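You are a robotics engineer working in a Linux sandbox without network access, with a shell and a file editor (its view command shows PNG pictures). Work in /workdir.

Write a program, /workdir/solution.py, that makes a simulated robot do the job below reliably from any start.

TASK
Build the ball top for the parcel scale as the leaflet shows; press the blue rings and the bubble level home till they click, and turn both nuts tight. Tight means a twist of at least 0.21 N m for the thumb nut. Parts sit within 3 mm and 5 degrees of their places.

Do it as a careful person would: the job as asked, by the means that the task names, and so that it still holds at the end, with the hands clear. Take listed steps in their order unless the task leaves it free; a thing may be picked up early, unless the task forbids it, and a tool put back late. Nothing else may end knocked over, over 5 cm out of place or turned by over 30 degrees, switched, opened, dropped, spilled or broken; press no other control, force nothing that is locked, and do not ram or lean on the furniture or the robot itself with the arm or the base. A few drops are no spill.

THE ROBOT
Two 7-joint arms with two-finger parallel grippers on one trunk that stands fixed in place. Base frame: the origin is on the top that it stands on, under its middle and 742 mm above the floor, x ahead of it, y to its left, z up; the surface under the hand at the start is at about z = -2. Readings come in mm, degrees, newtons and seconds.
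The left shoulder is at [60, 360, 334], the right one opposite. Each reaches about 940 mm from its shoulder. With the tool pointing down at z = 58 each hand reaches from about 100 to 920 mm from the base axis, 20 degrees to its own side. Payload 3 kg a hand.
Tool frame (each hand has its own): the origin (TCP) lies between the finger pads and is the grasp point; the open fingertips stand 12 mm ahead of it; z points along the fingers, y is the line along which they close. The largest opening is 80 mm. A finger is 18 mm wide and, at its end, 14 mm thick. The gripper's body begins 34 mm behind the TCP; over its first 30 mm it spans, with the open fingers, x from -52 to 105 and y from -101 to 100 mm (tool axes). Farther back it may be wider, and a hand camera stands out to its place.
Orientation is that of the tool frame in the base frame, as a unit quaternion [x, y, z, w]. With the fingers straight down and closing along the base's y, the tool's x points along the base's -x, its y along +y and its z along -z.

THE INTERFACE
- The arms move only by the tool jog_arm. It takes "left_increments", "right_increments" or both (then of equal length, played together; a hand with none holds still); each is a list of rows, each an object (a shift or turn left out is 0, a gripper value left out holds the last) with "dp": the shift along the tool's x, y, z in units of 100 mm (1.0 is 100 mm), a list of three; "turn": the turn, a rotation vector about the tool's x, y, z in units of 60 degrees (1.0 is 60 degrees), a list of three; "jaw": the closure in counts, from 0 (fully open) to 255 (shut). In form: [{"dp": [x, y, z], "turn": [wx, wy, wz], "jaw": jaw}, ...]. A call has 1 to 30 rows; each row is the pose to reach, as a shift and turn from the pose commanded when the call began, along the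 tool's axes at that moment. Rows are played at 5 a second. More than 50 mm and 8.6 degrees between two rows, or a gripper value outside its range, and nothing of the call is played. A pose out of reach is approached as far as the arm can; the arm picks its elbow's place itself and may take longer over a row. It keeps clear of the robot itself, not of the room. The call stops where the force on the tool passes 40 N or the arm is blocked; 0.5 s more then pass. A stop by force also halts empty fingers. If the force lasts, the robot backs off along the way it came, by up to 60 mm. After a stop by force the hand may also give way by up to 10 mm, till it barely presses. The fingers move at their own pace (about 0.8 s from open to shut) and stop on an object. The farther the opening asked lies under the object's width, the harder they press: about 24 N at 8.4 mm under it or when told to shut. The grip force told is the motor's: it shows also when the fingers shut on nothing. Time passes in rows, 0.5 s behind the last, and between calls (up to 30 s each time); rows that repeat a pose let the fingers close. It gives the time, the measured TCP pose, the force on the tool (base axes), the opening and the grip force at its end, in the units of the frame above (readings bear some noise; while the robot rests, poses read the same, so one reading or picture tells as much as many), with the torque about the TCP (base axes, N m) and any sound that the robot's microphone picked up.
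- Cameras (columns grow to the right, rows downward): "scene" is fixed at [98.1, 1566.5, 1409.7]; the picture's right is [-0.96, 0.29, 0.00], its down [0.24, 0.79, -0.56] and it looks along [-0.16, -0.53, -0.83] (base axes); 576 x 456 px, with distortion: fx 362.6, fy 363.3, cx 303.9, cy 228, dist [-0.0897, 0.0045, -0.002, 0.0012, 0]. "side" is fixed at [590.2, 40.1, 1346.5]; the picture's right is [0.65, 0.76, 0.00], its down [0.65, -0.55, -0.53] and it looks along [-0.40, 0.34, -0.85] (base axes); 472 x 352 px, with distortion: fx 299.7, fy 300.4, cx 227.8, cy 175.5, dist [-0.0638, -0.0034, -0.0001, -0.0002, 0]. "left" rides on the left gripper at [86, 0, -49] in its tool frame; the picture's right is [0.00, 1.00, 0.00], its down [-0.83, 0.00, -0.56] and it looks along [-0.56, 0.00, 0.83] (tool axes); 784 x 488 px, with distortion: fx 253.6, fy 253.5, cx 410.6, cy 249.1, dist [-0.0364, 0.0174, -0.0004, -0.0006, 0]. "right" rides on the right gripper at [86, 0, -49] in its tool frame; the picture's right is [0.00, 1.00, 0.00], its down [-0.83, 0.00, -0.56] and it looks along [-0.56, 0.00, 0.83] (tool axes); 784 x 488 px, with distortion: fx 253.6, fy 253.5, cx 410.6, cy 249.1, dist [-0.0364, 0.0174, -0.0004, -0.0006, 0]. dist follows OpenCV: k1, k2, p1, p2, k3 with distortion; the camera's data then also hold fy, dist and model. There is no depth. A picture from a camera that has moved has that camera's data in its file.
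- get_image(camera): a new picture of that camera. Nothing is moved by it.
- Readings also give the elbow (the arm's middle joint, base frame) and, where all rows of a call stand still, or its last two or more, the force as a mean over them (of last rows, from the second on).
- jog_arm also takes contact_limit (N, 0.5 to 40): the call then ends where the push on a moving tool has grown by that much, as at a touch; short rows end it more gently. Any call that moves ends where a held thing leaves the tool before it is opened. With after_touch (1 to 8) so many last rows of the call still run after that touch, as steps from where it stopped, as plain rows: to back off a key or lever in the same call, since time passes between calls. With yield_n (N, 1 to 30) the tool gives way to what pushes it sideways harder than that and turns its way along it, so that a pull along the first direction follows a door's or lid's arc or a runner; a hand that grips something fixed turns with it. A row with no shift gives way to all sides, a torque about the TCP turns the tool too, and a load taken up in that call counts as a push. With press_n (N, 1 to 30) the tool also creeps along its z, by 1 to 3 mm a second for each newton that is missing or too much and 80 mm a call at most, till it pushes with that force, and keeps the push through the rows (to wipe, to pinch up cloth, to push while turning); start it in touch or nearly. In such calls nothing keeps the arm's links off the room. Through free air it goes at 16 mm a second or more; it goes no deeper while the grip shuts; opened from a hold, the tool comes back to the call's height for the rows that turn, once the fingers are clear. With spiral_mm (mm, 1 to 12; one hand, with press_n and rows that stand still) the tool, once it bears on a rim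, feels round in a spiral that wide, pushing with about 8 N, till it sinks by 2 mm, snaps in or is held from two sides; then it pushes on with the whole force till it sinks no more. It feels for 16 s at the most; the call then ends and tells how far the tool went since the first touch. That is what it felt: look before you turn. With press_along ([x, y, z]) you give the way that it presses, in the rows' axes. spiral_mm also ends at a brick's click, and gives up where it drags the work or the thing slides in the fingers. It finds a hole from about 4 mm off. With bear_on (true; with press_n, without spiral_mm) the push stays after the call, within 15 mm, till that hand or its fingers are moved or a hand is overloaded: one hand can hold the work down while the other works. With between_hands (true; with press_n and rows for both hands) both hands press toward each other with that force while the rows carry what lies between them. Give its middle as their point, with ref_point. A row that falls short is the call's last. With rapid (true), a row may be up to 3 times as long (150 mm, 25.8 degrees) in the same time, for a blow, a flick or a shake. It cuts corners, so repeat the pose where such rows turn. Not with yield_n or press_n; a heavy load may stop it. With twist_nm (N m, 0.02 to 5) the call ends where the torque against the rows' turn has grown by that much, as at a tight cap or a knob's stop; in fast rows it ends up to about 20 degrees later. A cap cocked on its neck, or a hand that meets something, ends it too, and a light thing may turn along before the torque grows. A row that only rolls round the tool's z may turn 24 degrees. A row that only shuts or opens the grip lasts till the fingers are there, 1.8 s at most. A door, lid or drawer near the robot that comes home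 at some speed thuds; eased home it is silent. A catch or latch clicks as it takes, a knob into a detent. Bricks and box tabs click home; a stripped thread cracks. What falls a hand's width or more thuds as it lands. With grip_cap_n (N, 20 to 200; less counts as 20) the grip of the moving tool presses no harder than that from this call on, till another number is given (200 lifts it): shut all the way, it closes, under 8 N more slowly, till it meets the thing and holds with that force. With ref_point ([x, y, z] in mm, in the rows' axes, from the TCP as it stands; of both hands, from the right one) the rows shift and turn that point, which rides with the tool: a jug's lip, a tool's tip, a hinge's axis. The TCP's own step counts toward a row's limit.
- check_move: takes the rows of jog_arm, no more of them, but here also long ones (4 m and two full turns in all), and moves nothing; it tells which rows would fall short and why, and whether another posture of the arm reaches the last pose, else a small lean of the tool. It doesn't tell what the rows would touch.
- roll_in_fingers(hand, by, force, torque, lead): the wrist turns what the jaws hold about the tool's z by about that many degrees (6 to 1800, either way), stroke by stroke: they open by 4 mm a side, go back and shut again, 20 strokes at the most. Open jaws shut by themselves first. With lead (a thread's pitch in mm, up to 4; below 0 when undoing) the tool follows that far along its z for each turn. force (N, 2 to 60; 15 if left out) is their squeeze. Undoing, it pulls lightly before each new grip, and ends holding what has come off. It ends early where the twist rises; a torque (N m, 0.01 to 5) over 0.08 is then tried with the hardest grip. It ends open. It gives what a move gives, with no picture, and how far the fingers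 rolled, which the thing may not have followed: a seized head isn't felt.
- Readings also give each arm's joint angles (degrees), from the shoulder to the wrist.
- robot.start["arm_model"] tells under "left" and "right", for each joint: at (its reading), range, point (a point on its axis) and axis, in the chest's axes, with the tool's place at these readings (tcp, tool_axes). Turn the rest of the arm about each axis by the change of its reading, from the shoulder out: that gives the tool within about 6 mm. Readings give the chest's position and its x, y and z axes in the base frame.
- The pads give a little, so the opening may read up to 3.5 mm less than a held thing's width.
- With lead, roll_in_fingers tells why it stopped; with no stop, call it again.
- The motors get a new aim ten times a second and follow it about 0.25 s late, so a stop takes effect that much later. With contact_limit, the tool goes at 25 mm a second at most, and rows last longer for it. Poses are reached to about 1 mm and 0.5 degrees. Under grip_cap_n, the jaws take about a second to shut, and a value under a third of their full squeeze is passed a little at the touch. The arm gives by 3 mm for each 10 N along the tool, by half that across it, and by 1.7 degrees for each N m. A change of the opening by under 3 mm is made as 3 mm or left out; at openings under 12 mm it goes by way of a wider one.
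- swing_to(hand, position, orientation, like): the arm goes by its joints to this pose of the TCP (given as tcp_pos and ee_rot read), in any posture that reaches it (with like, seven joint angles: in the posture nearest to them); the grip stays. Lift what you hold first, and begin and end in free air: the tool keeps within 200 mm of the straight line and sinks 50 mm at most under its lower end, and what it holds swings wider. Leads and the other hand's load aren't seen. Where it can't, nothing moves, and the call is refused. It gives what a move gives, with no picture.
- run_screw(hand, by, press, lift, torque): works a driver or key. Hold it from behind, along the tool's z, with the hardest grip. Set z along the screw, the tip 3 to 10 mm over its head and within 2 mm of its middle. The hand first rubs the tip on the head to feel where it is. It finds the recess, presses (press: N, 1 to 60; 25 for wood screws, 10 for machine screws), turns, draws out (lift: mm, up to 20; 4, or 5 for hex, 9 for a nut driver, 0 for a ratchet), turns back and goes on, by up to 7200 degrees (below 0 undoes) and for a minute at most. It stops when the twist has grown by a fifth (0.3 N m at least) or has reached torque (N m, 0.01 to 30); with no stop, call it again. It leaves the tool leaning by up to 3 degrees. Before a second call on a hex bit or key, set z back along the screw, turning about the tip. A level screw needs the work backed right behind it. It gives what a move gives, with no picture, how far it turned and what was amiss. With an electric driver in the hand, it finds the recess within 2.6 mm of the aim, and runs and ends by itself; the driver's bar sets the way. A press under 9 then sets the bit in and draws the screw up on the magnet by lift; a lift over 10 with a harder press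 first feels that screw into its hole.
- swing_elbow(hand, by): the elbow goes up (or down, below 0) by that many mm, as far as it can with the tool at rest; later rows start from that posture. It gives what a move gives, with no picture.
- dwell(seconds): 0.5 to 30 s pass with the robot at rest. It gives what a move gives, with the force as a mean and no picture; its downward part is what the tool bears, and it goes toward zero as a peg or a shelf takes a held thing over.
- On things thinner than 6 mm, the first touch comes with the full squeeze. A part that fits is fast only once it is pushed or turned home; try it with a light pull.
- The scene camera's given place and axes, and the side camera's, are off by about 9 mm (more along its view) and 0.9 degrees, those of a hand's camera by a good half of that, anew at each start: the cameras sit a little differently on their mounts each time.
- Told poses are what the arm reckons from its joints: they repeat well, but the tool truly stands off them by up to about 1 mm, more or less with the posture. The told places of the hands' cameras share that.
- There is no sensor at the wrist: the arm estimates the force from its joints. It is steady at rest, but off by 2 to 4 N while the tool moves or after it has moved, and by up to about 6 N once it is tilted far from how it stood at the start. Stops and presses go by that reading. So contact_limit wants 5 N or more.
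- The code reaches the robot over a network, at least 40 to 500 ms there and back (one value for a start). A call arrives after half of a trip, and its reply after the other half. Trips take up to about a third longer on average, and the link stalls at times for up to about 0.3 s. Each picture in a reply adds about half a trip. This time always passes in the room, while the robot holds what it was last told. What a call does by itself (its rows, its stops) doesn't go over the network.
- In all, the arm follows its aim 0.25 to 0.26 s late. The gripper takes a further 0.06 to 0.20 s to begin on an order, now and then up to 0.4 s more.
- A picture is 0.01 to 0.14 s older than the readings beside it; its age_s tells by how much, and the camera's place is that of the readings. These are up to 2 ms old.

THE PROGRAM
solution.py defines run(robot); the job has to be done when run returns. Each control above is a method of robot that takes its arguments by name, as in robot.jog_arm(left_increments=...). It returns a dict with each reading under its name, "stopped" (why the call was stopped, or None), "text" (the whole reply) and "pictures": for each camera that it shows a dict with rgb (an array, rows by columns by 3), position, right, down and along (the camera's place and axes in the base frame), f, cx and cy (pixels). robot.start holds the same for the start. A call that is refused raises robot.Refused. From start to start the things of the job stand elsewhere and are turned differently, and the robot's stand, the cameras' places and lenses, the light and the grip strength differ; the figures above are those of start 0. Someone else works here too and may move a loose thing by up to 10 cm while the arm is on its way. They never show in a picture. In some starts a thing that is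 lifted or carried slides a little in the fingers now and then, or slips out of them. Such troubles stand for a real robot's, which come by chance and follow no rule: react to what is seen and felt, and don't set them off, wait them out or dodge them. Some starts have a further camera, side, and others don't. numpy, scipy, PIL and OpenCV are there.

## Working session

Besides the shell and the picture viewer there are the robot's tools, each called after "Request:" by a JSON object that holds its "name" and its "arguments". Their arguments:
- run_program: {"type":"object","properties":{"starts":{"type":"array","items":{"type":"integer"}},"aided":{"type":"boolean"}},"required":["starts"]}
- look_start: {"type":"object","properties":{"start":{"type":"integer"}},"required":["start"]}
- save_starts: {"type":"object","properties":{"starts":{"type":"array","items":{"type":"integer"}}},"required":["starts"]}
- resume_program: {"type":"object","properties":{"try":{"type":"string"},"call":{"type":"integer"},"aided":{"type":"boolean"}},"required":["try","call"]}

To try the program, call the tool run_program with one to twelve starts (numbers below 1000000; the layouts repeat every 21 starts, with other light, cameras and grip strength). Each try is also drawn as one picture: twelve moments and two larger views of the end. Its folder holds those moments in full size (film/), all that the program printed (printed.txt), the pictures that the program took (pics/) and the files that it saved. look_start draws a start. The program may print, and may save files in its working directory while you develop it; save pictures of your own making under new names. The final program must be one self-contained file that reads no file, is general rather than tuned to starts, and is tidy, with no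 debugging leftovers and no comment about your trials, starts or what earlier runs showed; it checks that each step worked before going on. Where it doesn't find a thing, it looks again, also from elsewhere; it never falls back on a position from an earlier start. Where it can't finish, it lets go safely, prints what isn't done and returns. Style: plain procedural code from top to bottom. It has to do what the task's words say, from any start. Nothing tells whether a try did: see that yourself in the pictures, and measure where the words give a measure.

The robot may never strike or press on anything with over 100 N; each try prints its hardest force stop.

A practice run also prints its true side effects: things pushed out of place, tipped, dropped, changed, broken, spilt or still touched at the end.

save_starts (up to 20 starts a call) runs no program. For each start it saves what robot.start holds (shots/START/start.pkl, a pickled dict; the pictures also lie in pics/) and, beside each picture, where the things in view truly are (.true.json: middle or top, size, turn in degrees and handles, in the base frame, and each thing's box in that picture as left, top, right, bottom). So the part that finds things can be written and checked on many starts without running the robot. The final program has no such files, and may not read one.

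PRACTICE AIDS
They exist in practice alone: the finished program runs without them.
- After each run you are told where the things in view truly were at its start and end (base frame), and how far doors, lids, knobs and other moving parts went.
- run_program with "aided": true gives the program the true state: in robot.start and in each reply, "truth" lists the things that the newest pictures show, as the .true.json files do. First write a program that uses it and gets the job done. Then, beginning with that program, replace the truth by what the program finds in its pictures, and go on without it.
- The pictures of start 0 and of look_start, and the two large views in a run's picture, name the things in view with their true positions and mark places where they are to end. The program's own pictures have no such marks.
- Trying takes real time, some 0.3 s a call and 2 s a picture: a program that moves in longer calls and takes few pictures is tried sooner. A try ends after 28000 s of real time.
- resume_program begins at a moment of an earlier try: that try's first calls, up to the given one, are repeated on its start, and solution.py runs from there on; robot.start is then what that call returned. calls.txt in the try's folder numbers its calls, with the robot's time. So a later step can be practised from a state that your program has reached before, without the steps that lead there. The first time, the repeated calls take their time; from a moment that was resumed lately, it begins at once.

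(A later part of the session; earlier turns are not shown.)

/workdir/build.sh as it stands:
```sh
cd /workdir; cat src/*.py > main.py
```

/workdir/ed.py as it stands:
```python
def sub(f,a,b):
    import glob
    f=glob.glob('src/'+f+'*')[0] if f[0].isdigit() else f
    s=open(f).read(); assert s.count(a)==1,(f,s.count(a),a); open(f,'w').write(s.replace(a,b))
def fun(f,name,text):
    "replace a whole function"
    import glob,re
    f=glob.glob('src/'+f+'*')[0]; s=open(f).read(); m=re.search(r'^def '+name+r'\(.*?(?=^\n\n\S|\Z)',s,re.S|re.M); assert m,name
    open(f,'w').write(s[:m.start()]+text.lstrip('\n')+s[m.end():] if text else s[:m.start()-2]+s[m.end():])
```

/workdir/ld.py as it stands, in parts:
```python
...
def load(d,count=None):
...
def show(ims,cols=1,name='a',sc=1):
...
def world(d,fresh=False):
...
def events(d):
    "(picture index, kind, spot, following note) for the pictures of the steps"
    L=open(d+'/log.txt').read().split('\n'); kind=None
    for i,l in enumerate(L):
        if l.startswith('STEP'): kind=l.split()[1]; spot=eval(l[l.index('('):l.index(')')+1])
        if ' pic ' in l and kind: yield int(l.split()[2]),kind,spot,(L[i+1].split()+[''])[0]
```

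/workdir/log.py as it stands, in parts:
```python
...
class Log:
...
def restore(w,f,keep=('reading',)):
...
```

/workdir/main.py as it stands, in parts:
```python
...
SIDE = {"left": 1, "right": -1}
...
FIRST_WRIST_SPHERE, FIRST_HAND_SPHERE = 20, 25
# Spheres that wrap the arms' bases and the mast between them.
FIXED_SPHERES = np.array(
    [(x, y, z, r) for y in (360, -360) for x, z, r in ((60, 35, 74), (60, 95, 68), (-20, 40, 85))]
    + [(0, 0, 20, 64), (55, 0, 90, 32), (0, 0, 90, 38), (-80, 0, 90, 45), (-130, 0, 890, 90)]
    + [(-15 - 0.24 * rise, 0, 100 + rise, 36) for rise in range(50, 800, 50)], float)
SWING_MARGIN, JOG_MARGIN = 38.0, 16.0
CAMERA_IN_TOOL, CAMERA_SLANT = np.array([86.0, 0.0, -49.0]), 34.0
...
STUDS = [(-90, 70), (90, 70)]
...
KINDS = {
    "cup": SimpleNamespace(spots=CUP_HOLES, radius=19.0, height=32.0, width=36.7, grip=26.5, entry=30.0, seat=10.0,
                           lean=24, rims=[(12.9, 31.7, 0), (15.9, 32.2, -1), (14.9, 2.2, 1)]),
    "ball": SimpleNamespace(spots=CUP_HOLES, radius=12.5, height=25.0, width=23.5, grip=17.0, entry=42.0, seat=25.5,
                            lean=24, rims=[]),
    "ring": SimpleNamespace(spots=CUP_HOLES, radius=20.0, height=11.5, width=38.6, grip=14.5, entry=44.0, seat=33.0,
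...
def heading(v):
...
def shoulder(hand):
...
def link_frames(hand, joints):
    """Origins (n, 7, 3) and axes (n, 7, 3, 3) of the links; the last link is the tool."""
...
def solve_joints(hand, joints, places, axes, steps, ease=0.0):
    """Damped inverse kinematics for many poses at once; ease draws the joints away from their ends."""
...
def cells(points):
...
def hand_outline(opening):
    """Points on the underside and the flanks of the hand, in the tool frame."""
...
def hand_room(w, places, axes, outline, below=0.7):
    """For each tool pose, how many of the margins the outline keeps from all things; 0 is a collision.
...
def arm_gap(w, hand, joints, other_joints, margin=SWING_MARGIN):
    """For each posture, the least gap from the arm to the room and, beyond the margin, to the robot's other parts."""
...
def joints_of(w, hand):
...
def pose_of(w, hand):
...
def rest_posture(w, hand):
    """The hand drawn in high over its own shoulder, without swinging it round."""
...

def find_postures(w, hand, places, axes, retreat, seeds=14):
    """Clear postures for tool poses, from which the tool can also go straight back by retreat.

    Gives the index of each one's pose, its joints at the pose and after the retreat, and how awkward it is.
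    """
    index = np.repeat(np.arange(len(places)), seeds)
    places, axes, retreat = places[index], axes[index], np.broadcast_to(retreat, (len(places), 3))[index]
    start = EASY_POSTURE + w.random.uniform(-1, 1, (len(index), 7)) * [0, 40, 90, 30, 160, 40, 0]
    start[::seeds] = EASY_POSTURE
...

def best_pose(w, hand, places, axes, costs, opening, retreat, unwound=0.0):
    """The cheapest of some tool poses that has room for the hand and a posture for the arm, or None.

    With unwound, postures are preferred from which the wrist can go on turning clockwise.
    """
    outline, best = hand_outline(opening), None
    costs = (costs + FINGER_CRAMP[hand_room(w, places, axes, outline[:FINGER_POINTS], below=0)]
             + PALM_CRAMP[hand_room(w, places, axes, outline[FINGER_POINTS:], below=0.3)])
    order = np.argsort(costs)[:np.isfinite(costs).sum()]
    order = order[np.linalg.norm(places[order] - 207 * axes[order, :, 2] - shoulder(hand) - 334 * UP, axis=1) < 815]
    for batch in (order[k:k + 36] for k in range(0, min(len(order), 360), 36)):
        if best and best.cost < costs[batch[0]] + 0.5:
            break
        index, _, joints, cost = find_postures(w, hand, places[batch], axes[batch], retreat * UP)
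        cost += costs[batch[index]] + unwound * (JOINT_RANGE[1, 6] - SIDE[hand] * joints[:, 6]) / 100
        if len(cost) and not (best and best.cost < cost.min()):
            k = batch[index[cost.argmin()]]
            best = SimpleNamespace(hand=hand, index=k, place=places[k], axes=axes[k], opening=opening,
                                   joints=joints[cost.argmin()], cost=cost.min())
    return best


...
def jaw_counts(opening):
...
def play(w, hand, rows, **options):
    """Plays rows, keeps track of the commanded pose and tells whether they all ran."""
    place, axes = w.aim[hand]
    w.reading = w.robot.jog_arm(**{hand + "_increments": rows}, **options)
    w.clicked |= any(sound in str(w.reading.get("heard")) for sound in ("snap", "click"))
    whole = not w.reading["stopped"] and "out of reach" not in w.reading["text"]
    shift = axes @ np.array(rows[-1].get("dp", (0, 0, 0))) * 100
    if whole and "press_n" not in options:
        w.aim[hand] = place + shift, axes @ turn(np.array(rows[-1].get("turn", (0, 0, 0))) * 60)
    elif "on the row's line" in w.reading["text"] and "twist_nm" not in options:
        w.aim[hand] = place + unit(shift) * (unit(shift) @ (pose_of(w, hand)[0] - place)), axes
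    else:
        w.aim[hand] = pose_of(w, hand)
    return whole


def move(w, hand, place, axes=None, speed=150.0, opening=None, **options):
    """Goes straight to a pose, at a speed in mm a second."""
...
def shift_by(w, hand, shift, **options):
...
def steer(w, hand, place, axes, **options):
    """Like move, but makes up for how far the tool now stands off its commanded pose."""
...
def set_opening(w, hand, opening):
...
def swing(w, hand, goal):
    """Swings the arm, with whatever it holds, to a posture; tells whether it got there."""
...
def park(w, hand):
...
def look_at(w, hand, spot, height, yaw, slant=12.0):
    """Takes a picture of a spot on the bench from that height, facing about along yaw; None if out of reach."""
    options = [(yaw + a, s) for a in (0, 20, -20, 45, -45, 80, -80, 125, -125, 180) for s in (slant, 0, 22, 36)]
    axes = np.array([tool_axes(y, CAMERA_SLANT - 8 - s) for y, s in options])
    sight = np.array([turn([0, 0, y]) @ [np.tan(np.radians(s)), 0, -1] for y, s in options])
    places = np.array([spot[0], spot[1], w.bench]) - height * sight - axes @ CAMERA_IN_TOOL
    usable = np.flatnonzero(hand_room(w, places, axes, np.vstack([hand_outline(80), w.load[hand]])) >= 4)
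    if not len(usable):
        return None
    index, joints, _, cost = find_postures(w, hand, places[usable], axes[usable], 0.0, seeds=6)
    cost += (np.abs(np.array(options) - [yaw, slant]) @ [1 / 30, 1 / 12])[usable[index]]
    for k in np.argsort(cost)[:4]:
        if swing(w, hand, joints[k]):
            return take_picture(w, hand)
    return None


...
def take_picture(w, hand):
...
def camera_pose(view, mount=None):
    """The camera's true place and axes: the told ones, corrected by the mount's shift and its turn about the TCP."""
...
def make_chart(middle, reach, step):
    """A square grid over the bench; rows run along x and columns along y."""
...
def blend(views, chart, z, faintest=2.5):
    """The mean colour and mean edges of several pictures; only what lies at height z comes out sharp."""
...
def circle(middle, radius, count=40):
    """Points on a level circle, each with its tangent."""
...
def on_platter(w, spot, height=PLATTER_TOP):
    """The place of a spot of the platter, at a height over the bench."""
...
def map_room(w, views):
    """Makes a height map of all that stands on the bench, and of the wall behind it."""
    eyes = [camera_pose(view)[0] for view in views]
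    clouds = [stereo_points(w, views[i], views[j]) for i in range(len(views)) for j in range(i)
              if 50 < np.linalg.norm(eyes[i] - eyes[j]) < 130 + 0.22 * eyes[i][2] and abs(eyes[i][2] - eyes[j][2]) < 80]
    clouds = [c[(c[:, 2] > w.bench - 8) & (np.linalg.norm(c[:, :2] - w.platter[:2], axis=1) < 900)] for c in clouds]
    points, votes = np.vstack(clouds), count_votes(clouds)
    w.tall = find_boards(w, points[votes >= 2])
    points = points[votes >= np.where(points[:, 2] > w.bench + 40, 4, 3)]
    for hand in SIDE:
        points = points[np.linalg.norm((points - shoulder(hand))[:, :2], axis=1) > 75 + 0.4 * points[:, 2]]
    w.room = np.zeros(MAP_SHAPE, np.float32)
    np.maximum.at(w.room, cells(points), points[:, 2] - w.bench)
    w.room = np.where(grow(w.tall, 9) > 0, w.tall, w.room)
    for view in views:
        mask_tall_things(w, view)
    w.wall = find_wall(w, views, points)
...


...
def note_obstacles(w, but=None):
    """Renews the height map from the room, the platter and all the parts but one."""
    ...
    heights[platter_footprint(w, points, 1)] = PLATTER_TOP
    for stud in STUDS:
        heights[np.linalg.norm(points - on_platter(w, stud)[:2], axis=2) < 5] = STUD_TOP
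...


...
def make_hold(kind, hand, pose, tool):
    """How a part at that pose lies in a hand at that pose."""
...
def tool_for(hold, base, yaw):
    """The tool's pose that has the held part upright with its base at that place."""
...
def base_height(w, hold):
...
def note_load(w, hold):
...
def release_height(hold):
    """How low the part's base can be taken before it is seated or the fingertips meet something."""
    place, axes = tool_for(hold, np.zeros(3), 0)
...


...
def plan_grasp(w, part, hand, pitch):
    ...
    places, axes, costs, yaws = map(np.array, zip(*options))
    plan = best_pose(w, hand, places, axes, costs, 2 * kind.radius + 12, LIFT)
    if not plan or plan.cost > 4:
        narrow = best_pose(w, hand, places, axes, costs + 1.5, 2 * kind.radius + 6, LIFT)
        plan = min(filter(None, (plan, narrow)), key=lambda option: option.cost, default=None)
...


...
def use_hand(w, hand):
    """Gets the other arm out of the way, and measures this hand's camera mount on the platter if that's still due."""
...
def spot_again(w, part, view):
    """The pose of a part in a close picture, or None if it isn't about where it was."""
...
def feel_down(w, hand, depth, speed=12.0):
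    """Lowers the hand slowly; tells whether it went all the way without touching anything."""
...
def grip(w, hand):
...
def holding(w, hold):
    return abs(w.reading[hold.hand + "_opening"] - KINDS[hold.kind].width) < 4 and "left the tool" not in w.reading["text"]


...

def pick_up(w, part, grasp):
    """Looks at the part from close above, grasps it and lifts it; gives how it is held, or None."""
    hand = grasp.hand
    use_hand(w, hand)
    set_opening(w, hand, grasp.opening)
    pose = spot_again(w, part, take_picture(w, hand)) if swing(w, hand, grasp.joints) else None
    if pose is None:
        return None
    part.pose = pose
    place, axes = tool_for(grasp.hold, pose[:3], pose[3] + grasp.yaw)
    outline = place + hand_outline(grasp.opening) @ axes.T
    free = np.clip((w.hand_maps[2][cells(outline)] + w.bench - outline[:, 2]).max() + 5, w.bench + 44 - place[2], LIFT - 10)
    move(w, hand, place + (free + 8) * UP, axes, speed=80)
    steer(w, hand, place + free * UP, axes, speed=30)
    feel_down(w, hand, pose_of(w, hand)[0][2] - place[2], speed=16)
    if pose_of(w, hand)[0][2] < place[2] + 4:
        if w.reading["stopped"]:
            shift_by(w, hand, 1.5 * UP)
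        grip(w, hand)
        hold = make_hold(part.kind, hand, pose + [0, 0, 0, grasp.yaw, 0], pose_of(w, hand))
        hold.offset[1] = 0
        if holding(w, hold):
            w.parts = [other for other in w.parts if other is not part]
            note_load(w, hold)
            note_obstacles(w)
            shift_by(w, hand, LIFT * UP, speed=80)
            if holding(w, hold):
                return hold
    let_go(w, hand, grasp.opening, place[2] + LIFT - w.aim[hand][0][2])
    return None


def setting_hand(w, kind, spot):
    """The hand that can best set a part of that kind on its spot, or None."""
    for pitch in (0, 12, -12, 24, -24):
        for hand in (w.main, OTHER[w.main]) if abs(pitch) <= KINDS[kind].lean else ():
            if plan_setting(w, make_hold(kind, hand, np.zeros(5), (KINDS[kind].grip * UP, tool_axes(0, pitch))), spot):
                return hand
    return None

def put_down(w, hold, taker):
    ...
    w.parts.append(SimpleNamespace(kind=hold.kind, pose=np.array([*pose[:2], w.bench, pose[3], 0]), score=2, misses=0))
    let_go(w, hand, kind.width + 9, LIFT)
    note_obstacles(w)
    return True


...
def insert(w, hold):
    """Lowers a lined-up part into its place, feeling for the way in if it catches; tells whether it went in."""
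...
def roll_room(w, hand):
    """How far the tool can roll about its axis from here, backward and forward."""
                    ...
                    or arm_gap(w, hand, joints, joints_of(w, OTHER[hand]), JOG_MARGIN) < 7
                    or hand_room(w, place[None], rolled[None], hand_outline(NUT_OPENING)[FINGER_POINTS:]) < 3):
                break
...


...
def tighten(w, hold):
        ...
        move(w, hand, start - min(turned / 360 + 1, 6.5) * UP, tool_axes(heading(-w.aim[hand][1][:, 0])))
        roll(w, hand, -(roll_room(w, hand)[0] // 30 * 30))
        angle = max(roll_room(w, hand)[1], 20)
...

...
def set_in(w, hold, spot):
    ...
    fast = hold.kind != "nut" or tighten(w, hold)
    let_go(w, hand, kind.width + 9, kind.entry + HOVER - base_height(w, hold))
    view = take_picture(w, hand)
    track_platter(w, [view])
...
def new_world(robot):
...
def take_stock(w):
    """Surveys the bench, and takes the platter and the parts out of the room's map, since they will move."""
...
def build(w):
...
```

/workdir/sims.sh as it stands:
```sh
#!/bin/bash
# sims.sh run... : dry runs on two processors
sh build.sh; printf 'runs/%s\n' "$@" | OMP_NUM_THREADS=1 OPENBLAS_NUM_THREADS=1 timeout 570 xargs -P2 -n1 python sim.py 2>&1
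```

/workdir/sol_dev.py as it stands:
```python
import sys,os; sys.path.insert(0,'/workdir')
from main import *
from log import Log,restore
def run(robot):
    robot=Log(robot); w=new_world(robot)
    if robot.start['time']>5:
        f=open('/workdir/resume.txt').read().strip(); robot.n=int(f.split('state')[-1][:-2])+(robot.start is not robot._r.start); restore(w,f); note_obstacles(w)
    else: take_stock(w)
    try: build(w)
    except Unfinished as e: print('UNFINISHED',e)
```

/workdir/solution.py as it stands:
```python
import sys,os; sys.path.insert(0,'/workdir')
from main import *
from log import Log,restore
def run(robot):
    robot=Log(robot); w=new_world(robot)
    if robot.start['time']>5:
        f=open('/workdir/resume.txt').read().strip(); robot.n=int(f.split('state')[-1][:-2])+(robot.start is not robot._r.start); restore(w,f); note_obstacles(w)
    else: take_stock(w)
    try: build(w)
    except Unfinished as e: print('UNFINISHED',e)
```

Request:
{"name": "run_program", "arguments": {"starts": [3], "aided": true}}

```text
start 3: the program ran to its end; ended at 11 s after 25 calls; force stops 0; side effects: none; picture: runs/024_start3/film.png
truly, at the start (base frame, mm): ball top platter middle [287.0, 132.0, 28.0], turned 174.0 degrees; ball cup middle [282.0, 381.0, 11.0], turned 56.0 degrees; steel ball middle [507.0, 145.0, 7.0], turned 13.0 degrees; ball cup middle [279.0, 278.0, 11.0], turned -99.0 degrees; steel ball middle [512.0, 267.0, 7.0], turned -25.0 degrees; ball cup middle [314.0, -53.0, 11.0], turned -22.0 degrees; steel ball middle [296.0, -121.0, 7.0], turned -168.0 degrees; ball cup middle [196.0, 369.0, 11.0], turned 88.0 degrees; steel ball middle [499.0, 6.0, 7.0], turned 95.0 degrees; ball cup middle [378.0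, 289.0, 11.0], turned -166.0 degrees; steel ball middle [511.0, 213.0, 7.0], turned 106.0 degrees; stop bar middle [458.0, 291.0, 8.0], turned -96.0 degrees; retaining ring middle [229.0, -69.0, 0.0], turned -20.0 degrees; retaining ring middle [251.0, -6.0, 0.0], turned -92.0 degrees; retaining ring middle [392.0, -100.0, 0.0], turned -15.0 degrees; retaining ring middle [157.0, -174.0, 0.0], turned -31.0 degrees
truly, at the end (base frame, mm): ball top platter middle [287.0, 132.0, 28.0], turned 174.0 degrees; ball cup middle [282.0, 381.0, 11.0], turned 56.0 degrees; steel ball middle [507.0, 145.0, 7.0], turned 13.0 degrees; ball cup middle [279.0, 278.0, 11.0], turned -99.0 degrees; steel ball middle [512.0, 267.0, 7.0], turned -25.0 degrees; ball cup middle [314.0, -53.0, 11.0], turned -22.0 degrees; steel ball middle [296.0, -121.0, 7.0], turned -168.0 degrees; ball cup middle [196.0, 369.0, 11.0], turned 88.0 degrees; steel ball middle [499.0, 6.0, 7.0], turned 95.0 degrees; ball cup middle [378.0, 289.0, 11.0], turned -166.0 degrees; steel ball middle [511.0, 213.0, 7.0], turned 106.0 degrees; stop bar middle [458.0, 291.0, 8.0], turned -96.0 degrees; retaining ring middle [229.0, -69.0, 0.0], turned -20.0 degrees; retaining ring middle [251.0, -6.0, 0.0], turned -92.0 degrees; retaining ring middle [392.0, -100.0, 0.0], turned -15.0 degrees; retaining ring middle [157.0, -174.0, 0.0], turned -31.0 degrees
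```

```bash
cd /workdir && cp sol_dev.py solution.py; cat runs/024_start3/probe.txt | tr -s ' '
```

```text
0 46 28 [76. 65. 15.] gap 2 [ 6 0 -72 -66 40] [55 0 90 32] None
175 -24 28 [76. 65. 15.] gap -27 [ 6 0 72 -66 40] [55 0 90 32] None
175 0 28 [76. 65. 15.] gap -53 [ 6 0 72 -66 40] [55 0 90 32] None
90 0 26 [100. 65. 15.] gap -12 [ 6 90 0 -62 34] [55 0 90 32] meet the robot's body
0 0 28 [76. 65. 15.] gap -48 [ 6 0 -72 -66 40] [55 0 90 32] None
0 46 28 [76. 0. 15.] gap -33 [ 6 90 0 -62 34] [55 0 90 32] None
175 -24 28 [76. 0. 15.] gap -39 [ 6 -40 0 -42 28] [55 0 90 32] None
175 0 28 [84. 0. 15.] gap -36 [ 6 0 25 -66 42] [55 0 90 32] meet the robot's body
90 0 20 [145. 0. 15.] gap -51 [ 6 0 72 -66 40] [55 0 90 32] meet the robot's body
0 0 20 [143. 0. 15.] gap -52 [ 6 90 0 -62 34] [55 0 90 32] meet the robot's body
0 46 28 [ 34. 110. 15.] gap -17 [ 6 0 -72 -66 40] [55 0 90 32] meet the robot's body
175 -24 26 [ 49. 110. 15.] gap -30 [ 6 0 72 -66 40] [55 0 90 32] meet the robot's body
175 0 23 [ 70. 110. 15.] gap -31 [ 6 0 72 -66 40] [55 0 90 32] meet the robot's body
90 0 26 [ 49. 110. 15.] gap -41 [ 6 90 0 -62 34] [55 0 90 32] meet the robot's body
0 0 22 [ 81. 110. 15.] gap -25 [ 6 0 -72 -66 40] [55 0 90 32] meet the robot's body
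90 0 24 [111. 0. 100.] gap -8 [ 6 0 72 -66 40] [-27 0 150 36] meet the robot's body
175 0 26 [ 60. 0. 100.] gap -38 [ 6 0 0 -15 32] [55 0 90 32] meet the robot's body
90 0 27 [ 88. 0. 200.] gap -7 [ 6 0 72 -66 40] [-51 0 250 36] meet the robot's body
175 0 28 [ 40. 0. 200.] gap -12 [ 6 -40 0 -42 28] [-51 0 250 36] meet the robot's body
240 12 12 [ 139. -164. 50.] gap 70 [ 6 -40 0 -42 28] [ 60 -360 95 68] meet the robot's body
70 24 28 [ 6. -164. 15.] gap 21 [ 6 -40 0 -42 28] [ 0 0 20 64] None
0 36 19 [ 86. -164. 15.] gap 29 [ 6 0 -72 -66 40] [ 60 -360 35 74] meet the robot's body
```

```bash
cd /workdir && python - <<'E'
from ed import *
sub('00','''# Spheres that wrap the arms' bases and the mast between them.''','''# Spheres for the arms' bases and for the mast between them; the mast's are slimmer by the margin that it doesn't need.''')
sub('00','''[(0, 0, 20, 64), (55, 0, 90, 32), (0, 0, 90, 38), (-80, 0, 90, 45), (-130, 0, 890, 90)]''','''[(0, 0, 20, 48), (55, 0, 90, 14), (0, 0, 90, 20), (-80, 0, 90, 29), (-130, 0, 890, 90)]''')
sub('00','100 + rise, 36) for rise in range(50, 800, 50)','100 + rise, 20) for rise in range(40, 800, 40)')
sub('00','SWING_MARGIN, JOG_MARGIN = 38.0, 16.0','SWING_MARGIN, JOG_MARGIN, BASE_RADIUS, BASE_HEIGHT = 38.0, 16.0, 102.0, 130.0')
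sub('60','''    for stud in STUDS:''','''    for hand in SIDE:
        heights[np.linalg.norm(points - shoulder(hand)[:2], axis=2) < BASE_RADIUS] = BASE_HEIGHT
    for stud in STUDS:''')
fun('20','find_postures','''
def find_postures(w, hand, places, axes, seeds=14):
    """Clear postures for tool poses; gives the index of each one's pose, and its joints."""
    index = np.repeat(np.arange(len(places)), seeds)
    start = EASY_POSTURE + w.random.uniform(-1, 1, (len(index), 7)) * [0, 40, 90, 30, 160, 40, 0]
    start[::seeds] = EASY_POSTURE
    start[:, 0] = -SIDE[hand] * heading((places[index] - shoulder(hand)).T) - start[:, 2]
    roll = start[:, 0] + start[:, 2] - start[:, 4] + SIDE[hand] * heading(-axes[index, :, 0].T)
    start[:, 6] = (roll + 225) % 360 - 225
    start[1::seeds] = joints_of(w, hand)
    joints, good = solve_joints(hand, start, places[index], axes[index], 45, ease=0.3)
    good &= arm_gap(w, hand, joints, rest_posture(w, OTHER[hand]), JOG_MARGIN) > 2
    return index[good], joints[good]


def rate_postures(w, hand, low, retreat=()):
    """The postures after the tool has gone through the retreat's shifts, and how awkward each is; infinite if barred."""
    (origins, frames), resting = link_frames(hand, low), rest_posture(w, OTHER[hand])
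    high, gap, good = low, np.inf, np.ones(len(low), bool)
    for shift in retreat:
        gap = np.minimum(gap, arm_gap(w, hand, high, resting, JOG_MARGIN))
        high, reached = solve_joints(hand, high, origins[:, 6] + shift, frames[:, 6], 4)
        good &= reached
    gap = np.minimum(gap, arm_gap(w, hand, high, resting))
    spare = np.minimum(np.minimum(low, high) - JOINT_RANGE[0], JOINT_RANGE[1] - np.maximum(low, high))
    bend = np.minimum(low, high)[:, 3]
    good &= (gap > 2) & (spare.min(1) > 2) & (bend > 36) & (np.abs(high - low).max(1) < 50)
    for posture in w.dead_ends[hand]:
        good &= np.abs(high - posture).max(1) > 25
    cost = (np.clip(1 - spare / [20, 20, 20, 8, 20, 12, 25], 0, 1).sum(1) + np.clip(1 - gap / 30, 0, 1)
            + np.clip((55 - bend) / 20, 0, 1) + np.abs(high - low).max(1) / 100
            + np.abs(high[:, [2, 4]]).sum(1) / 120 + np.abs(high - joints_of(w, hand)).max(1) / 300)
    return high, np.where(good, cost, np.inf)
''')
fun('20','best_pose','''
def retreats(rise, sideways):
    """Ways out from a pose, each with its cost: straight up, and if wanted also half as high and then aside."""
    yield 0, np.linspace(0, rise * UP, 5)[1:]
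    for aside in circle(rise * UP, 80, 8)[:, 0] if sideways else ():
        yield 6, np.vstack([rise / 4 * UP, np.linspace(rise / 2 * UP, aside, 5)])


def best_pose(w, hand, places, axes, costs, opening, rise, sideways=False, unwound=0.0):
    """The cheapest of some tool poses that has room for the hand, a posture for the arm and a way out; or None.

    With unwound, postures are preferred from which the wrist can go on turning clockwise.
    """
    outline, best = hand_outline(opening), None
    costs = (costs + FINGER_CRAMP[hand_room(w, places, axes, outline[:FINGER_POINTS], below=0)]
             + PALM_CRAMP[hand_room(w, places, axes, outline[FINGER_POINTS:], below=0.3)])
    order = np.argsort(costs)[:np.isfinite(costs).sum()]
    order = order[np.linalg.norm(places[order] - 207 * axes[order, :, 2] - shoulder(hand) - 334 * UP, axis=1) < 815]
    for batch in (order[k:k + 36] for k in range(0, min(len(order), 360), 36)):
        if best and best.cost < costs[batch[0]] + 0.5:
            break
        index, low = find_postures(w, hand, places[batch], axes[batch])
        index = batch[index]
        for extra, retreat in retreats(rise, sideways) if len(index) else ():
            if best and best.cost < costs[index].min() + extra + 0.5:
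                break
            high, cost = rate_postures(w, hand, low, retreat)
            cost += costs[index] + extra + unwound * (JOINT_RANGE[1, 6] - SIDE[hand] * high[:, 6]) / 100
            for shift in retreat[2:] if extra else ():
                cost[hand_room(w, places[index] + shift, axes[index], outline) < 3] = np.inf
            if cost.min() < (best.cost if best else np.inf):
                k = index[cost.argmin()]
                best = SimpleNamespace(hand=hand, index=k, place=places[k], axes=axes[k], opening=opening,
                                       joints=high[cost.argmin()], retreat=retreat, cost=cost.min())
    return best
''')
sub('30','''    index, joints, _, cost = find_postures(w, hand, places[usable], axes[usable], 0.0, seeds=6)
''','''    index, joints = find_postures(w, hand, places[usable], axes[usable], seeds=6)
    cost = rate_postures(w, hand, joints)[1]
''')
sub('30','np.argsort(cost)[:4]:','np.argsort(cost)[:min(4, np.isfinite(cost).sum())]:')
sub('70','2 * kind.radius + 12, LIFT)','2 * kind.radius + 12, LIFT, sideways=True)')
sub('70','2 * kind.radius + 6, LIFT)','2 * kind.radius + 6, LIFT, sideways=True)')
fun('70','let_go','''
def let_go(w, hand, opening):
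    play(w, hand, [{"jaw": jaw_counts(opening)}] * 3)
    w.load[hand] = np.zeros((0, 3))


def withdraw(w, plan, place):
    """Takes the hand out from a place along its planned retreat."""
    for shift in plan.retreat[[1, -1] if plan.retreat[:, :2].any() else [-1]]:
        move(w, plan.hand, place + shift, speed=80)
''')
fun('70','pick_up','''
def pick_up(w, part, grasp):
    """Looks at the part from close above, grasps it and lifts it; gives how it is held, or None."""
    hand = grasp.hand
    use_hand(w, hand)
    set_opening(w, hand, grasp.opening)
    pose = spot_again(w, part, take_picture(w, hand)) if swing(w, hand, grasp.joints) else None
    if pose is None:
        return None
    part.pose = pose
    place, axes = tool_for(grasp.hold, pose[:3], pose[3] + grasp.yaw)
    outline = place + hand_outline(grasp.opening) @ axes.T
    if grasp.retreat[:, :2].any():
        free = LIFT / 2 - 8
        move(w, hand, place + LIFT / 2 * UP, axes, speed=25, contact_limit=10)
    else:
        free = (np.maximum(w.hand_maps[2][cells(outline)], 27) + w.bench - outline[:, 2]).max()
        free = min(free + 5, LIFT - 10)
        move(w, hand, place + (free + 8) * UP, axes, speed=80)
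    if not w.reading["stopped"] and steer(w, hand, place + free * UP, axes, speed=30):
        feel_down(w, hand, pose_of(w, hand)[0][2] - place[2], speed=16)
    if np.linalg.norm(pose_of(w, hand)[0] - place) > 4.5:
        w.dead_ends[hand].append(grasp.joints)
    else:
        if w.reading["stopped"]:
            shift_by(w, hand, 1.5 * UP)
        grip(w, hand)
        hold = make_hold(part.kind, hand, pose + [0, 0, 0, grasp.yaw, 0], pose_of(w, hand))
        hold.offset[1] = 0
        if holding(w, hold):
            w.parts = [other for other in w.parts if other is not part]
            note_load(w, hold)
            note_obstacles(w)
            withdraw(w, grasp, place)
            return hold if holding(w, hold) else None
        let_go(w, hand, grasp.opening)
    withdraw(w, grasp, place)
    return None
''')
sub('70','''    let_go(w, hand, kind.width + 9, LIFT)
''','''    let_go(w, hand, kind.width + 9)
    withdraw(w, plan, plan.place)
''')
sub('80','''    let_go(w, hand, kind.width + 9, kind.entry + HOVER - base_height(w, hold))
''','''    let_go(w, hand, kind.width + 9)
    shift_by(w, hand, (kind.entry + HOVER - base_height(w, hold)) * UP, speed=100)
''')
E
bash sims.sh 014_start5 014_start8 022_start3 014_start9
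```

```text
014_start5 64s cup[308 554]l c4 p-12, cup[415 548]l c5 p12, cup[571 609]l c5 p-12, c, cup[143 521]l c8 p-12, ball[264  59]l c4 p-12, ball[358  34]l c5 p12, b, b, ball[550  61]l c7 p-12, ring[385 118]l c8 p12, ring[171 138]l c7 p12, ring[ 46 194]l c11 p-12, ring[103  65]l c13 p-12 UNFINISHED no ring is in sight and in reach [('ring', array([643.,  43.]))]
014_start8 121s c, c, cup[230 396]l c8 p-12, cup[174 249]l c10 p-12, cup[186 325]l c30 p56 RELAY, c, b, b, b, b, b, r, ring[ 179 -216]l c5 p-12, r, ring[108 -88]l c5 p-12, ring[  13 -164]r c15 p12, NOWAY right [  9. -45.   0. 105.   0. 120.   0.] [ 114.   12.  -28.  157. -149.  -25. -174.], FAILED, ring[  13 -164]r c22 p-12, NOWAY right [  9. -45.   0. 105.   0. 120.   0.] [ 132.   14.  -49.  159. -141.  -28.   -4.], FAILED, ring[  13 -164]l c31 p24 RELAY, r, l, bar[472 245]l c17 p12, n, roll 330, nut[212 -73]l c9 RELAY, nut[ 205 -148]l c8 RELAY, nut[ 180 -148]l c8 RELAY, nut[ 180 -148]l c8 RELAY, nut[ 205 -148]l c8 RELAY, nut[ 230 -173]l c8 RELAY, nut[ 230 -148]l c8 RELAY, nut[ 230 -173]l c8 RELAY UNFINISHED the nut wouldn't go in [('nut', array([ 230., -148.]))]
022_start3 65s c, c, cup[279 278]l c6 p-12, cup[281 381]l c8 p12, cup[195 367]l c29 p56 RELAY, c, b, b, b, b, b, r, r, r, r, r, l, b, n, roll 310, n, roll 290 OK
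014_start9 41s c, c, c, c, cup[875 578]l c43 p56 RELAY, c, b, b, b, b, ball[635 481]l c9, r, r, r, r, ring[203 480]l c7 p-12, l, b, nut[272 291]l c10, roll 320 UNFINISHED no nut is in sight and in reach [('nut', array([627., 100.]))]
```

```bash
cd /workdir && python - <<'E'
from ld import *
w,V,hi=world('runs/014_start8'); ims=[]
V=[v for v in V if np.linalg.norm(camera_pose(v)[0][:2]-[100,0])<260]
for v in V: v.clear=v.uncovered
ch=make_chart(np.array([40,0]),80,.5)
for z in (40,75,85,95,105): c,e,_=blend(V,ch,z); c=c*1.6; c[::40]*=.8; c[:,::40]*=.8; ims.append(c)
print(len(V),[on_platter(w,s) for s in STUDS]); show(ims,5,sc=.9)
E
```

```text
12 [array([302.71, -35.83,  20.95]), array([126.82,   2.42,  20.95])]
```

View /workdir/v/a.png

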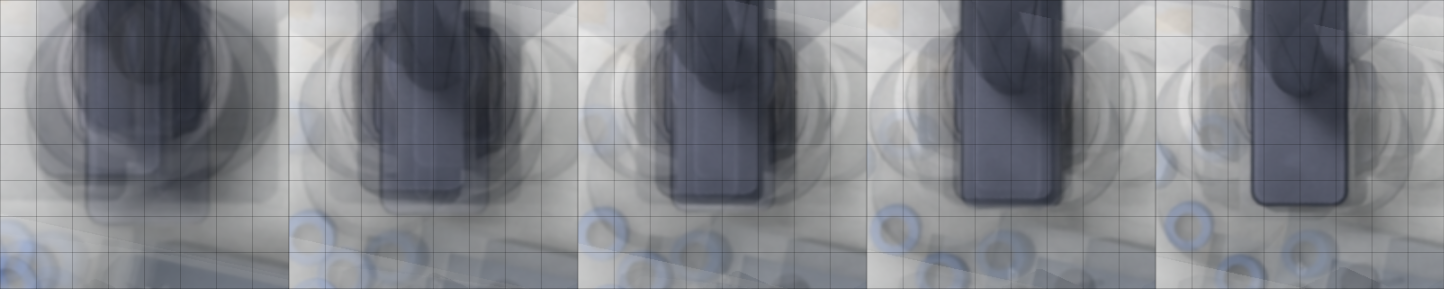

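```bash
cd /workdir && python - <<'E'
from ed import *
sub('00','''[(0, 0, 20, 48), (55, 0, 90, 14), (0, 0, 90, 20), (-80, 0, 90, 29), (-130, 0, 890, 90)]''','''[(0, 0, 10, 40), (-130, 0, 890, 90)]''')
sub('00','range(40, 800, 40)','range(0, 800, 40)')
sub('00','SWING_MARGIN, JOG_MARGIN, BASE_RADIUS, BASE_HEIGHT = 38.0, 16.0, 102.0, 130.0','''# What the hand keeps off round the bases and the mast's foot: (x, y, half length, half width, rounding, top).
BODY_BLOCKS = [(60, 360, 0, 0, 102, 125), (60, -360, 0, 0, 102, 125), (0, 0, 0, 0, 64, 50), (0, 0, 0, 0, 50, 90),
               (-30, 0, 98, 20, 6, 105)]
SWING_MARGIN, JOG_MARGIN = 38.0, 16.0''')
sub('60','''    for hand in SIDE:
        heights[np.linalg.norm(points - shoulder(hand)[:2], axis=2) < BASE_RADIUS] = BASE_HEIGHT
''','''    for x, y, length, width, rounding, top in BODY_BLOCKS:
        heights[np.linalg.norm((np.abs(points - [x, y]) - [length, width]).clip(0), axis=2) < rounding] = top - w.bench
''')
sub('80','[FINGER_POINTS:]) < 3):','[FINGER_POINTS:]) < 2):')
sub('80','roll(w, hand, -(roll_room(w, hand)[0] // 30 * 30))','roll(w, hand, -roll_room(w, hand)[0])')
E
bash sims.sh 014_start5 014_start8 | sed 's/^.*ball//'
```

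```text
[550  61]l c7 p-12, ring[385 118]l c7 p-12, ring[171 138]l c6 p-12, ring[103  65]l c8 p-12, ring[ 46 194]l c9 p-12 UNFINISHED no ring is in sight and in reach [('ring', array([643.,  43.]))]
014_start8 99s c, c, cup[230 396]l c8 p-12, cup[174 249]l c10 p-12, cup[186 325]l c30 p56 RELAY, c, b, b, b, b, b, r, ring[ 179 -216]l c5 p-12, r, ring[108 -88]l c5 p-12, ring[  13 -164]r c14 p-12, NOWAY right [  9. -45.   0. 105.   0. 120.   0.] [ 135.   16.  -52.  159. -137.  -28.   -8.], FAILED, ring[  13 -164]r c21 p12, NOWAY right [  9. -45.   0. 105.   0. 120.   0.] [ 114.   12.  -28.  157. -149.  -25. -174.], FAILED, ring[  13 -164]l c30 p24 RELAY, ring[ 105 -173]l c5 p-12, l, bar[472 245]l c17 p12, n, roll 330, n, roll 10 OK
```

```bash
cd /workdir && python - <<'E'
from ed import *
sub('80','roll(w, hand, -roll_room(w, hand)[0])','roll(w, hand, -(roll_room(w, hand)[0] // 30 * 30 or 20))')
s=open('src/90_run.py').read()+'''

def stand_clear(w):
    """Sets down what a hand still holds, right where it is, and takes the arms away."""
    for hand in SIDE:
        if len(w.load[hand]):
            place = w.aim[hand][0]
            feel_down(w, hand, place[2] - w.bench)
            let_go(w, hand, w.reading[hand + "_opening"] + 9)
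            move(w, hand, place, speed=80)
        park(w, hand)


def run(robot):
    w = new_world(robot)
    try:
        take_stock(w)
        build(w)
        print("The ball top is built.")
    except (Unfinished, robot.Refused) as reason:
        lacking = {kind: len(KINDS[kind].spots) - sum(part.kind == kind for part in w.built) for kind in KINDS}
        print(f"Not finished: {reason}. Not fitted:", ", ".join(f"{n} x {kind}" for kind, n in lacking.items() if n))
    stand_clear(w)
'''
open('src/90_run.py','w').write(s)
open('sol_dev.py','w').write('''import sys,os; sys.path.insert(0,'/workdir')
import main
from log import Log,restore
def run(robot):
    robot=Log(robot)
    if robot.start['time']>5:
        f=open('/workdir/resume.txt').read().strip(); robot.n=int(f.split('state')[-1][:-2])+(robot.start is not robot._r.start)
        main.told_bracket=lambda w,h:None; main.take_stock=lambda w:(restore(w,f),main.note_obstacles(w))
    main.run(robot)
''')
E
cp sol_dev.py solution.py; sh build.sh
cat > sm.py <<'E'
"""sm.py NNN... : one-glance summary of runs"""
import sys,glob,re,numpy as np
for a in sys.argv[1:]:
  for d in sorted(glob.glob(f'runs/{a}*')):
    o=[]; st=[]
    for l in open(d+'/log.txt'):
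        t=l.split(); n=t[0]
        if n=='STEP': m=re.search(r'\] (\w)\w+ ([\d.]+) (\w+) \S+ pitch (\S+)',l); o.append('|'+t[1][:2]+('R' if m[1]=='r' else '')+(m[4] if m[4]!='0' else '')+('~' if m[3]=='False' else ''))
        elif n=='FAILED': o.append(f' FAIL@{last}')
        elif n=='check': o.append(f'({t[-1]})' if float(t[-1])<.6 else '')
        elif n=='looked': o.append(' look'+t[1][0])
        elif n=='fingertips': o.append(' tips'+t[1][0])
        elif n=='stroke':
            st.append(int(t[1]))
            if t[2]=='True' or abs(float(t[3]))>.25: o.append(f' {sum(st)}:{t[2][0]}{t[3]}')
        elif n=='held':
            v=np.array(re.findall(r'-?[\d.]+',l)[1:],float)
            if np.abs(v).max()>2: o.append(f' held{v.round().astype(int)}')
        elif n.isdigit():
            last=n
            if 'left the tool' in l: o.append(f' SLIP@{n}')
            if 'thud' in l: o.append(f' THUD@{n}')
            if 'spira=' in l: o.append('s')
            if 'out of reach' in l: o.append(f' SHORT@{n}')
            if 'passed' in l or 'blocked' in l: o.append(f' HIT@{n}')
        elif n not in('saved','platter','seen','off','in','base'): o.append(' '+' '.join(t[:3]))
        if n=='STEP': st=[]
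    print(d[5:],re.sub(' +',' ',''.join(o)))
E
```

```text
(no output)
```

Request:
{"name": "run_program", "arguments": {"starts": [3,8,12,13], "aided": true}}

```text
start 3: the program ran to its end; ended at 647 s after 369 calls; force stops 7, the hardest at 69 N; side effects: none; picture: runs/025_start3/film.png
truly, at the start (base frame, mm): ball top platter middle [287.0, 132.0, 28.0], turned 174.0 degrees; ball cup middle [282.0, 381.0, 11.0], turned 56.0 degrees; steel ball middle [507.0, 145.0, 7.0], turned 13.0 degrees; ball cup middle [279.0, 278.0, 11.0], turned -99.0 degrees; steel ball middle [512.0, 267.0, 7.0], turned -25.0 degrees; ball cup middle [314.0, -53.0, 11.0], turned -22.0 degrees; steel ball middle [296.0, -121.0, 7.0], turned -168.0 degrees; ball cup middle [196.0, 369.0, 11.0], turned 88.0 degrees; steel ball middle [499.0, 6.0, 7.0], turned 95.0 degrees; ball cup middle [378.0, 289.0, 11.0], turned -166.0 degrees; steel ball middle [511.0, 213.0, 7.0], turned 106.0 degrees; stop bar middle [458.0, 291.0, 8.0], turned -96.0 degrees; retaining ring middle [229.0, -69.0, 0.0], turned -20.0 degrees; retaining ring middle [251.0, -6.0, 0.0], turned -92.0 degrees; retaining ring middle [392.0, -100.0, 0.0], turned -15.0 degrees; retaining ring middle [157.0, -174.0, 0.0], turned -31.0 degrees
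truly, at the end (base frame, mm): ball top platter middle [287.0, 132.0, 28.0], turned 174.0 degrees; ball cup middle [336.0, -44.0, 11.0], turned -152.0 degrees; steel ball middle [507.0, 145.0, 7.0], turned 13.0 degrees; ball cup middle [288.0, 143.0, 32.0], turned -114.0 degrees; steel ball middle [512.0, 267.0, 7.0], turned -25.0 degrees; ball cup middle [206.0, 120.0, 21.0], turned -71.0 degrees; steel ball middle [296.0, -121.0, 7.0], turned -168.0 degrees; ball cup middle [196.0, 369.0, 11.0], turned 88.0 degrees; steel ball middle [499.0, 6.0, 7.0], turned 95.0 degrees; ball cup middle [365.0, 104.0, 21.0], turned 138.0 degrees; steel ball middle [511.0, 213.0, 7.0], turned 106.0 degrees; stop bar middle [458.0, 291.0, 8.0], turned -96.0 degrees; retaining ring middle [229.0, -69.0, 0.0], turned -20.0 degrees; retaining ring middle [251.0, -6.0, 0.0], turned -92.0 degrees; retaining ring middle [392.0, -100.0, 0.0], turned -15.0 degrees; retaining ring middle [157.0, -174.0, 0.0], turned -31.0 degrees
Not finished: the cup wouldn't go in. Not fitted: 3 x cup, 5 x ball, 5 x ring, 1 x level, 1 x bar, 2 x nut

start 8: the program ran to its end; ended at 1347 s after 1085 calls; force stops 0; side effects: none; picture: runs/025_start8/film.png
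truly, at the start (base frame, mm): ball top platter middle [229.0, 52.0, 25.0], turned 168.0 degrees; ball cup middle [229.0, 397.0, 7.0], turned -3.0 degrees; steel ball middle [475.0, -133.0, 4.0], turned -101.0 degrees; ball cup middle [174.0, 249.0, 7.0], turned -24.0 degrees; steel ball middle [393.0, 205.0, 4.0], turned 44.0 degrees; ball cup middle [277.0, 235.0, 7.0], turned -102.0 degrees; steel ball middle [422.0, -17.0, 10.0], turned 86.0 degrees; ball cup middle [186.0, 326.0, 7.0], turned -130.0 degrees; steel ball middle [582.0, -197.0, 4.0], turned -168.0 degrees; ball cup middle [314.0, 341.0, 7.0], turned -18.0 degrees; steel ball middle [232.0, -128.0, 4.0], turned -126.0 degrees; stop bar middle [471.0, 246.0, 4.0], turned -103.0 degrees; retaining ring middle [343.0, -230.0, -3.0], turned -180.0 degrees; retaining ring middle [178.0, -216.0, -3.0], turned -121.0 degrees; retaining ring middle [13.0, -164.0, -3.0], turned 28.0 degrees; retaining ring middle [108.0, -88.0, -3.0], turned 173.0 degrees
truly, at the end (base frame, mm): ball top platter middle [229.0, 53.0, 25.0], turned 167.0 degrees; ball cup middle [231.0, 60.0, 17.0], turned -6.0 degrees; steel ball middle [231.0, 60.0, 30.0], turned -75.0 degrees; ball cup middle [319.0, 87.0, 17.0], turned -93.0 degrees; steel ball middle [146.0, 51.0, 30.0], turned -59.0 degrees; ball cup middle [146.0, 51.0, 17.0], turned -95.0 degrees; steel ball middle [319.0, 87.0, 30.0], turned 54.0 degrees; ball cup middle [162.0, 121.0, 17.0], turned 34.0 degrees; steel ball middle [161.0, 121.0, 30.0], turned 2.0 degrees; ball cup middle [303.0, 16.0, 17.0], turned -120.0 degrees; steel ball middle [303.0, 15.0, 30.0], turned -93.0 degrees; stop bar middle [214.0, -16.0, 34.0], turned -13.0 degrees; retaining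 ring middle [231.0, 60.0, 30.0], turned 167.0 degrees; retaining ring middle [303.0, 16.0, 30.0], turned -42.0 degrees; retaining ring middle [162.0, 121.0, 30.0], turned 170.0 degrees; retaining ring middle [319.0, 87.0, 30.0], turned 159.0 degrees
The ball top is built.

start 12: the program ran to its end; ended at 750 s after 452 calls; force stops 0; side effects: none; picture: runs/025_start12/film.png
truly, at the start (base frame, mm): ball top platter middle [392.0, 577.0, 30.0], turned -100.0 degrees; ball cup middle [273.0, 834.0, 12.0], turned -144.0 degrees; steel ball middle [207.0, 723.0, 9.0], turned -119.0 degrees; ball cup middle [383.0, 799.0, 12.0], turned -23.0 degrees; steel ball middle [213.0, 492.0, 9.0], turned -38.0 degrees; ball cup middle [494.0, 888.0, 12.0], turned -116.0 degrees; steel ball middle [595.0, 535.0, 9.0], turned 56.0 degrees; ball cup middle [456.0, 738.0, 12.0], turned 134.0 degrees; steel ball middle [563.0, 473.0, 9.0], turned 99.0 degrees; ball cup middle [181.0, 622.0, 12.0], turned -139.0 degrees; steel ball middle [573.0, 255.0, 9.0], turned -67.0 degrees; stop bar middle [569.0, 741.0, 9.0], turned -94.0 degrees; retaining ring middle [233.0, 326.0, 2.0], turned -122.0 degrees; retaining ring middle [259.0, 620.0, 2.0], turned 34.0 degrees; retaining ring middle [235.0, 416.0, 2.0], turned 23.0 degrees; retaining ring middle [402.0, 292.0, 2.0], turned 48.0 degrees
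truly, at the end (base frame, mm): ball top platter middle [392.0, 577.0, 30.0], turned -100.0 degrees; ball cup middle [385.0, 578.0, 22.0], turned 155.0 degrees; steel ball middle [426.0, 652.0, 35.0], turned -170.0 degrees; ball cup middle [426.0, 652.0, 22.0], turned 56.0 degrees; steel ball middle [355.0, 664.0, 35.0], turned 124.0 degrees; ball cup middle [398.0, 495.0, 22.0], turned 174.0 degrees; steel ball middle [327.0, 508.0, 35.0], turned -66.0 degrees; ball cup middle [355.0, 665.0, 22.0], turned -20.0 degrees; steel ball middle [384.0, 578.0, 35.0], turned 137.0 degrees; ball cup middle [327.0, 508.0, 22.0], turned -146.0 degrees; steel ball middle [398.0, 495.0, 35.0], turned -168.0 degrees; stop bar middle [461.0, 565.0, 65.0], turned -100.0 degrees; retaining ring middle [327.0, 508.0, 35.0], turned -19.0 degrees; retaining ring middle [398.0, 495.0, 35.0], turned -47.0 degrees; retaining ring middle [355.0, 665.0, 35.0], turned -70.0 degrees; retaining ring middle [426.0, 652.0, 35.0], turned -73.0 degrees
Not finished: no bar is in sight and in reach. Not fitted: 1 x bar, 2 x nut

start 13: the program ran to its end; ended at 980 s after 570 calls; force stops 2, the hardest at 55 N; side effects: none; picture: runs/025_start13/film.png
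truly, at the start (base frame, mm): ball top platter middle [343.0, 33.0, 32.0], turned -99.0 degrees; ball cup middle [316.0, 307.0, 15.0], turned -40.0 degrees; steel ball middle [240.0, 153.0, 11.0], turned -51.0 degrees; ball cup middle [238.0, 299.0, 15.0], turned 160.0 degrees; steel ball middle [437.0, 245.0, 11.0], turned 163.0 degrees; ball cup middle [168.0, -25.0, 15.0], turned -105.0 degrees; steel ball middle [361.0, -146.0, 11.0], turned 80.0 degrees; ball cup middle [371.0, 198.0, 15.0], turned 133.0 degrees; steel ball middle [466.0, -248.0, 11.0], turned 127.0 degrees; ball cup middle [308.0, 371.0, 15.0], turned -12.0 degrees; steel ball middle [434.0, -179.0, 17.0], turned 78.0 degrees; stop bar middle [544.0, 184.0, 12.0], turned -100.0 degrees; retaining ring middle [177.0, -100.0, 4.0], turned 34.0 degrees; retaining ring middle [121.0, -198.0, 4.0], turned 164.0 degrees; retaining ring middle [301.0, -156.0, 4.0], turned 68.0 degrees; retaining ring middle [230.0, -193.0, 4.0], turned -21.0 degrees
truly, at the end (base frame, mm): ball top platter middle [342.0, 33.0, 32.0], turned -99.0 degrees; ball cup middle [350.0, -48.0, 25.0], turned 128.0 degrees; steel ball middle [334.0, 35.0, 37.0], turned 101.0 degrees; ball cup middle [279.0, -38.0, 25.0], turned -140.0 degrees; steel ball middle [350.0, -49.0, 37.0], turned 29.0 degrees; steel ball middle [375.0, 109.0, 37.0], turned -129.0 degrees; ball cup middle [334.0, 35.0, 25.0], turned 95.0 degrees; steel ball middle [303.0, 121.0, 37.0], turned 103.0 degrees; ball cup middle [375.0, 109.0, 25.0], turned 148.0 degrees; steel ball middle [278.0, -38.0, 37.0], turned 112.0 degrees; stop bar middle [411.0, 23.0, 42.0], turned -99.0 degrees; retaining ring middle [375.0, 109.0, 38.0], turned -135.0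 degrees; retaining ring middle [350.0, -48.0, 38.0], turned -124.0 degrees; retaining ring middle [334.0, 35.0, 38.0], turned -31.0 degrees; retaining ring middle [279.0, -38.0, 38.0], turned 67.0 degrees; retaining ring middle [303.0, 121.0, 38.0], turned -91.0 degrees
The ball top is built.
```

```bash
cd /workdir && python sm.py 025
```

```text
025_start12 |cu|cu|cu|cu|cu|ba|ba held[1 0 2 0 0]|ba|ba-12|ba-12|ri|ri|ri|ri-12|ri-12|les|ba(0.29) FAIL@393 looka looke
025_start13 |cu|cu|cus HIT@122|cus HIT@142|cuR|ba|ba|ba|ba|ba|ri|ri|ri FAIL@313 looka|ri|ri|ri|leR|ba|nus 2090:T-0.07 2120:T-0.11|nuR-12~|nu 2120:T-0.04 2150:T-0.25
025_start3 |cu FAIL@68 looka|cu|cu|cu-12 held[-12 0 3 0 30](0.19) FAIL@143 looka|cu-12 held[0 0 7 0 0] HIT@169 looka|cu HIT@199 looka|cu held[1 0 7 0 0] HIT@228 looka|cu held[-1 0 4 0 3] HIT@257 looka|cu held[-1 0 5 0 0] HIT@286 looka|cu held[ 1 1 4 0 -4] HIT@315 looka|cu held[0 0 3 0 0] HIT@344 looka
025_start8 |cu|cu|cu-12|cu-12|cu56~|cu|ba|ba|ba|ba held[1 0 2 0 0]|ba-12|ri-12|ri|ri|ri-12|riR12 FAIL@362 looka|ri12|les|ba12(0.59)|nu 2120:T-0.13 2150:T-0.14|nu 2180:T-0.28 2210:T-0.22
```

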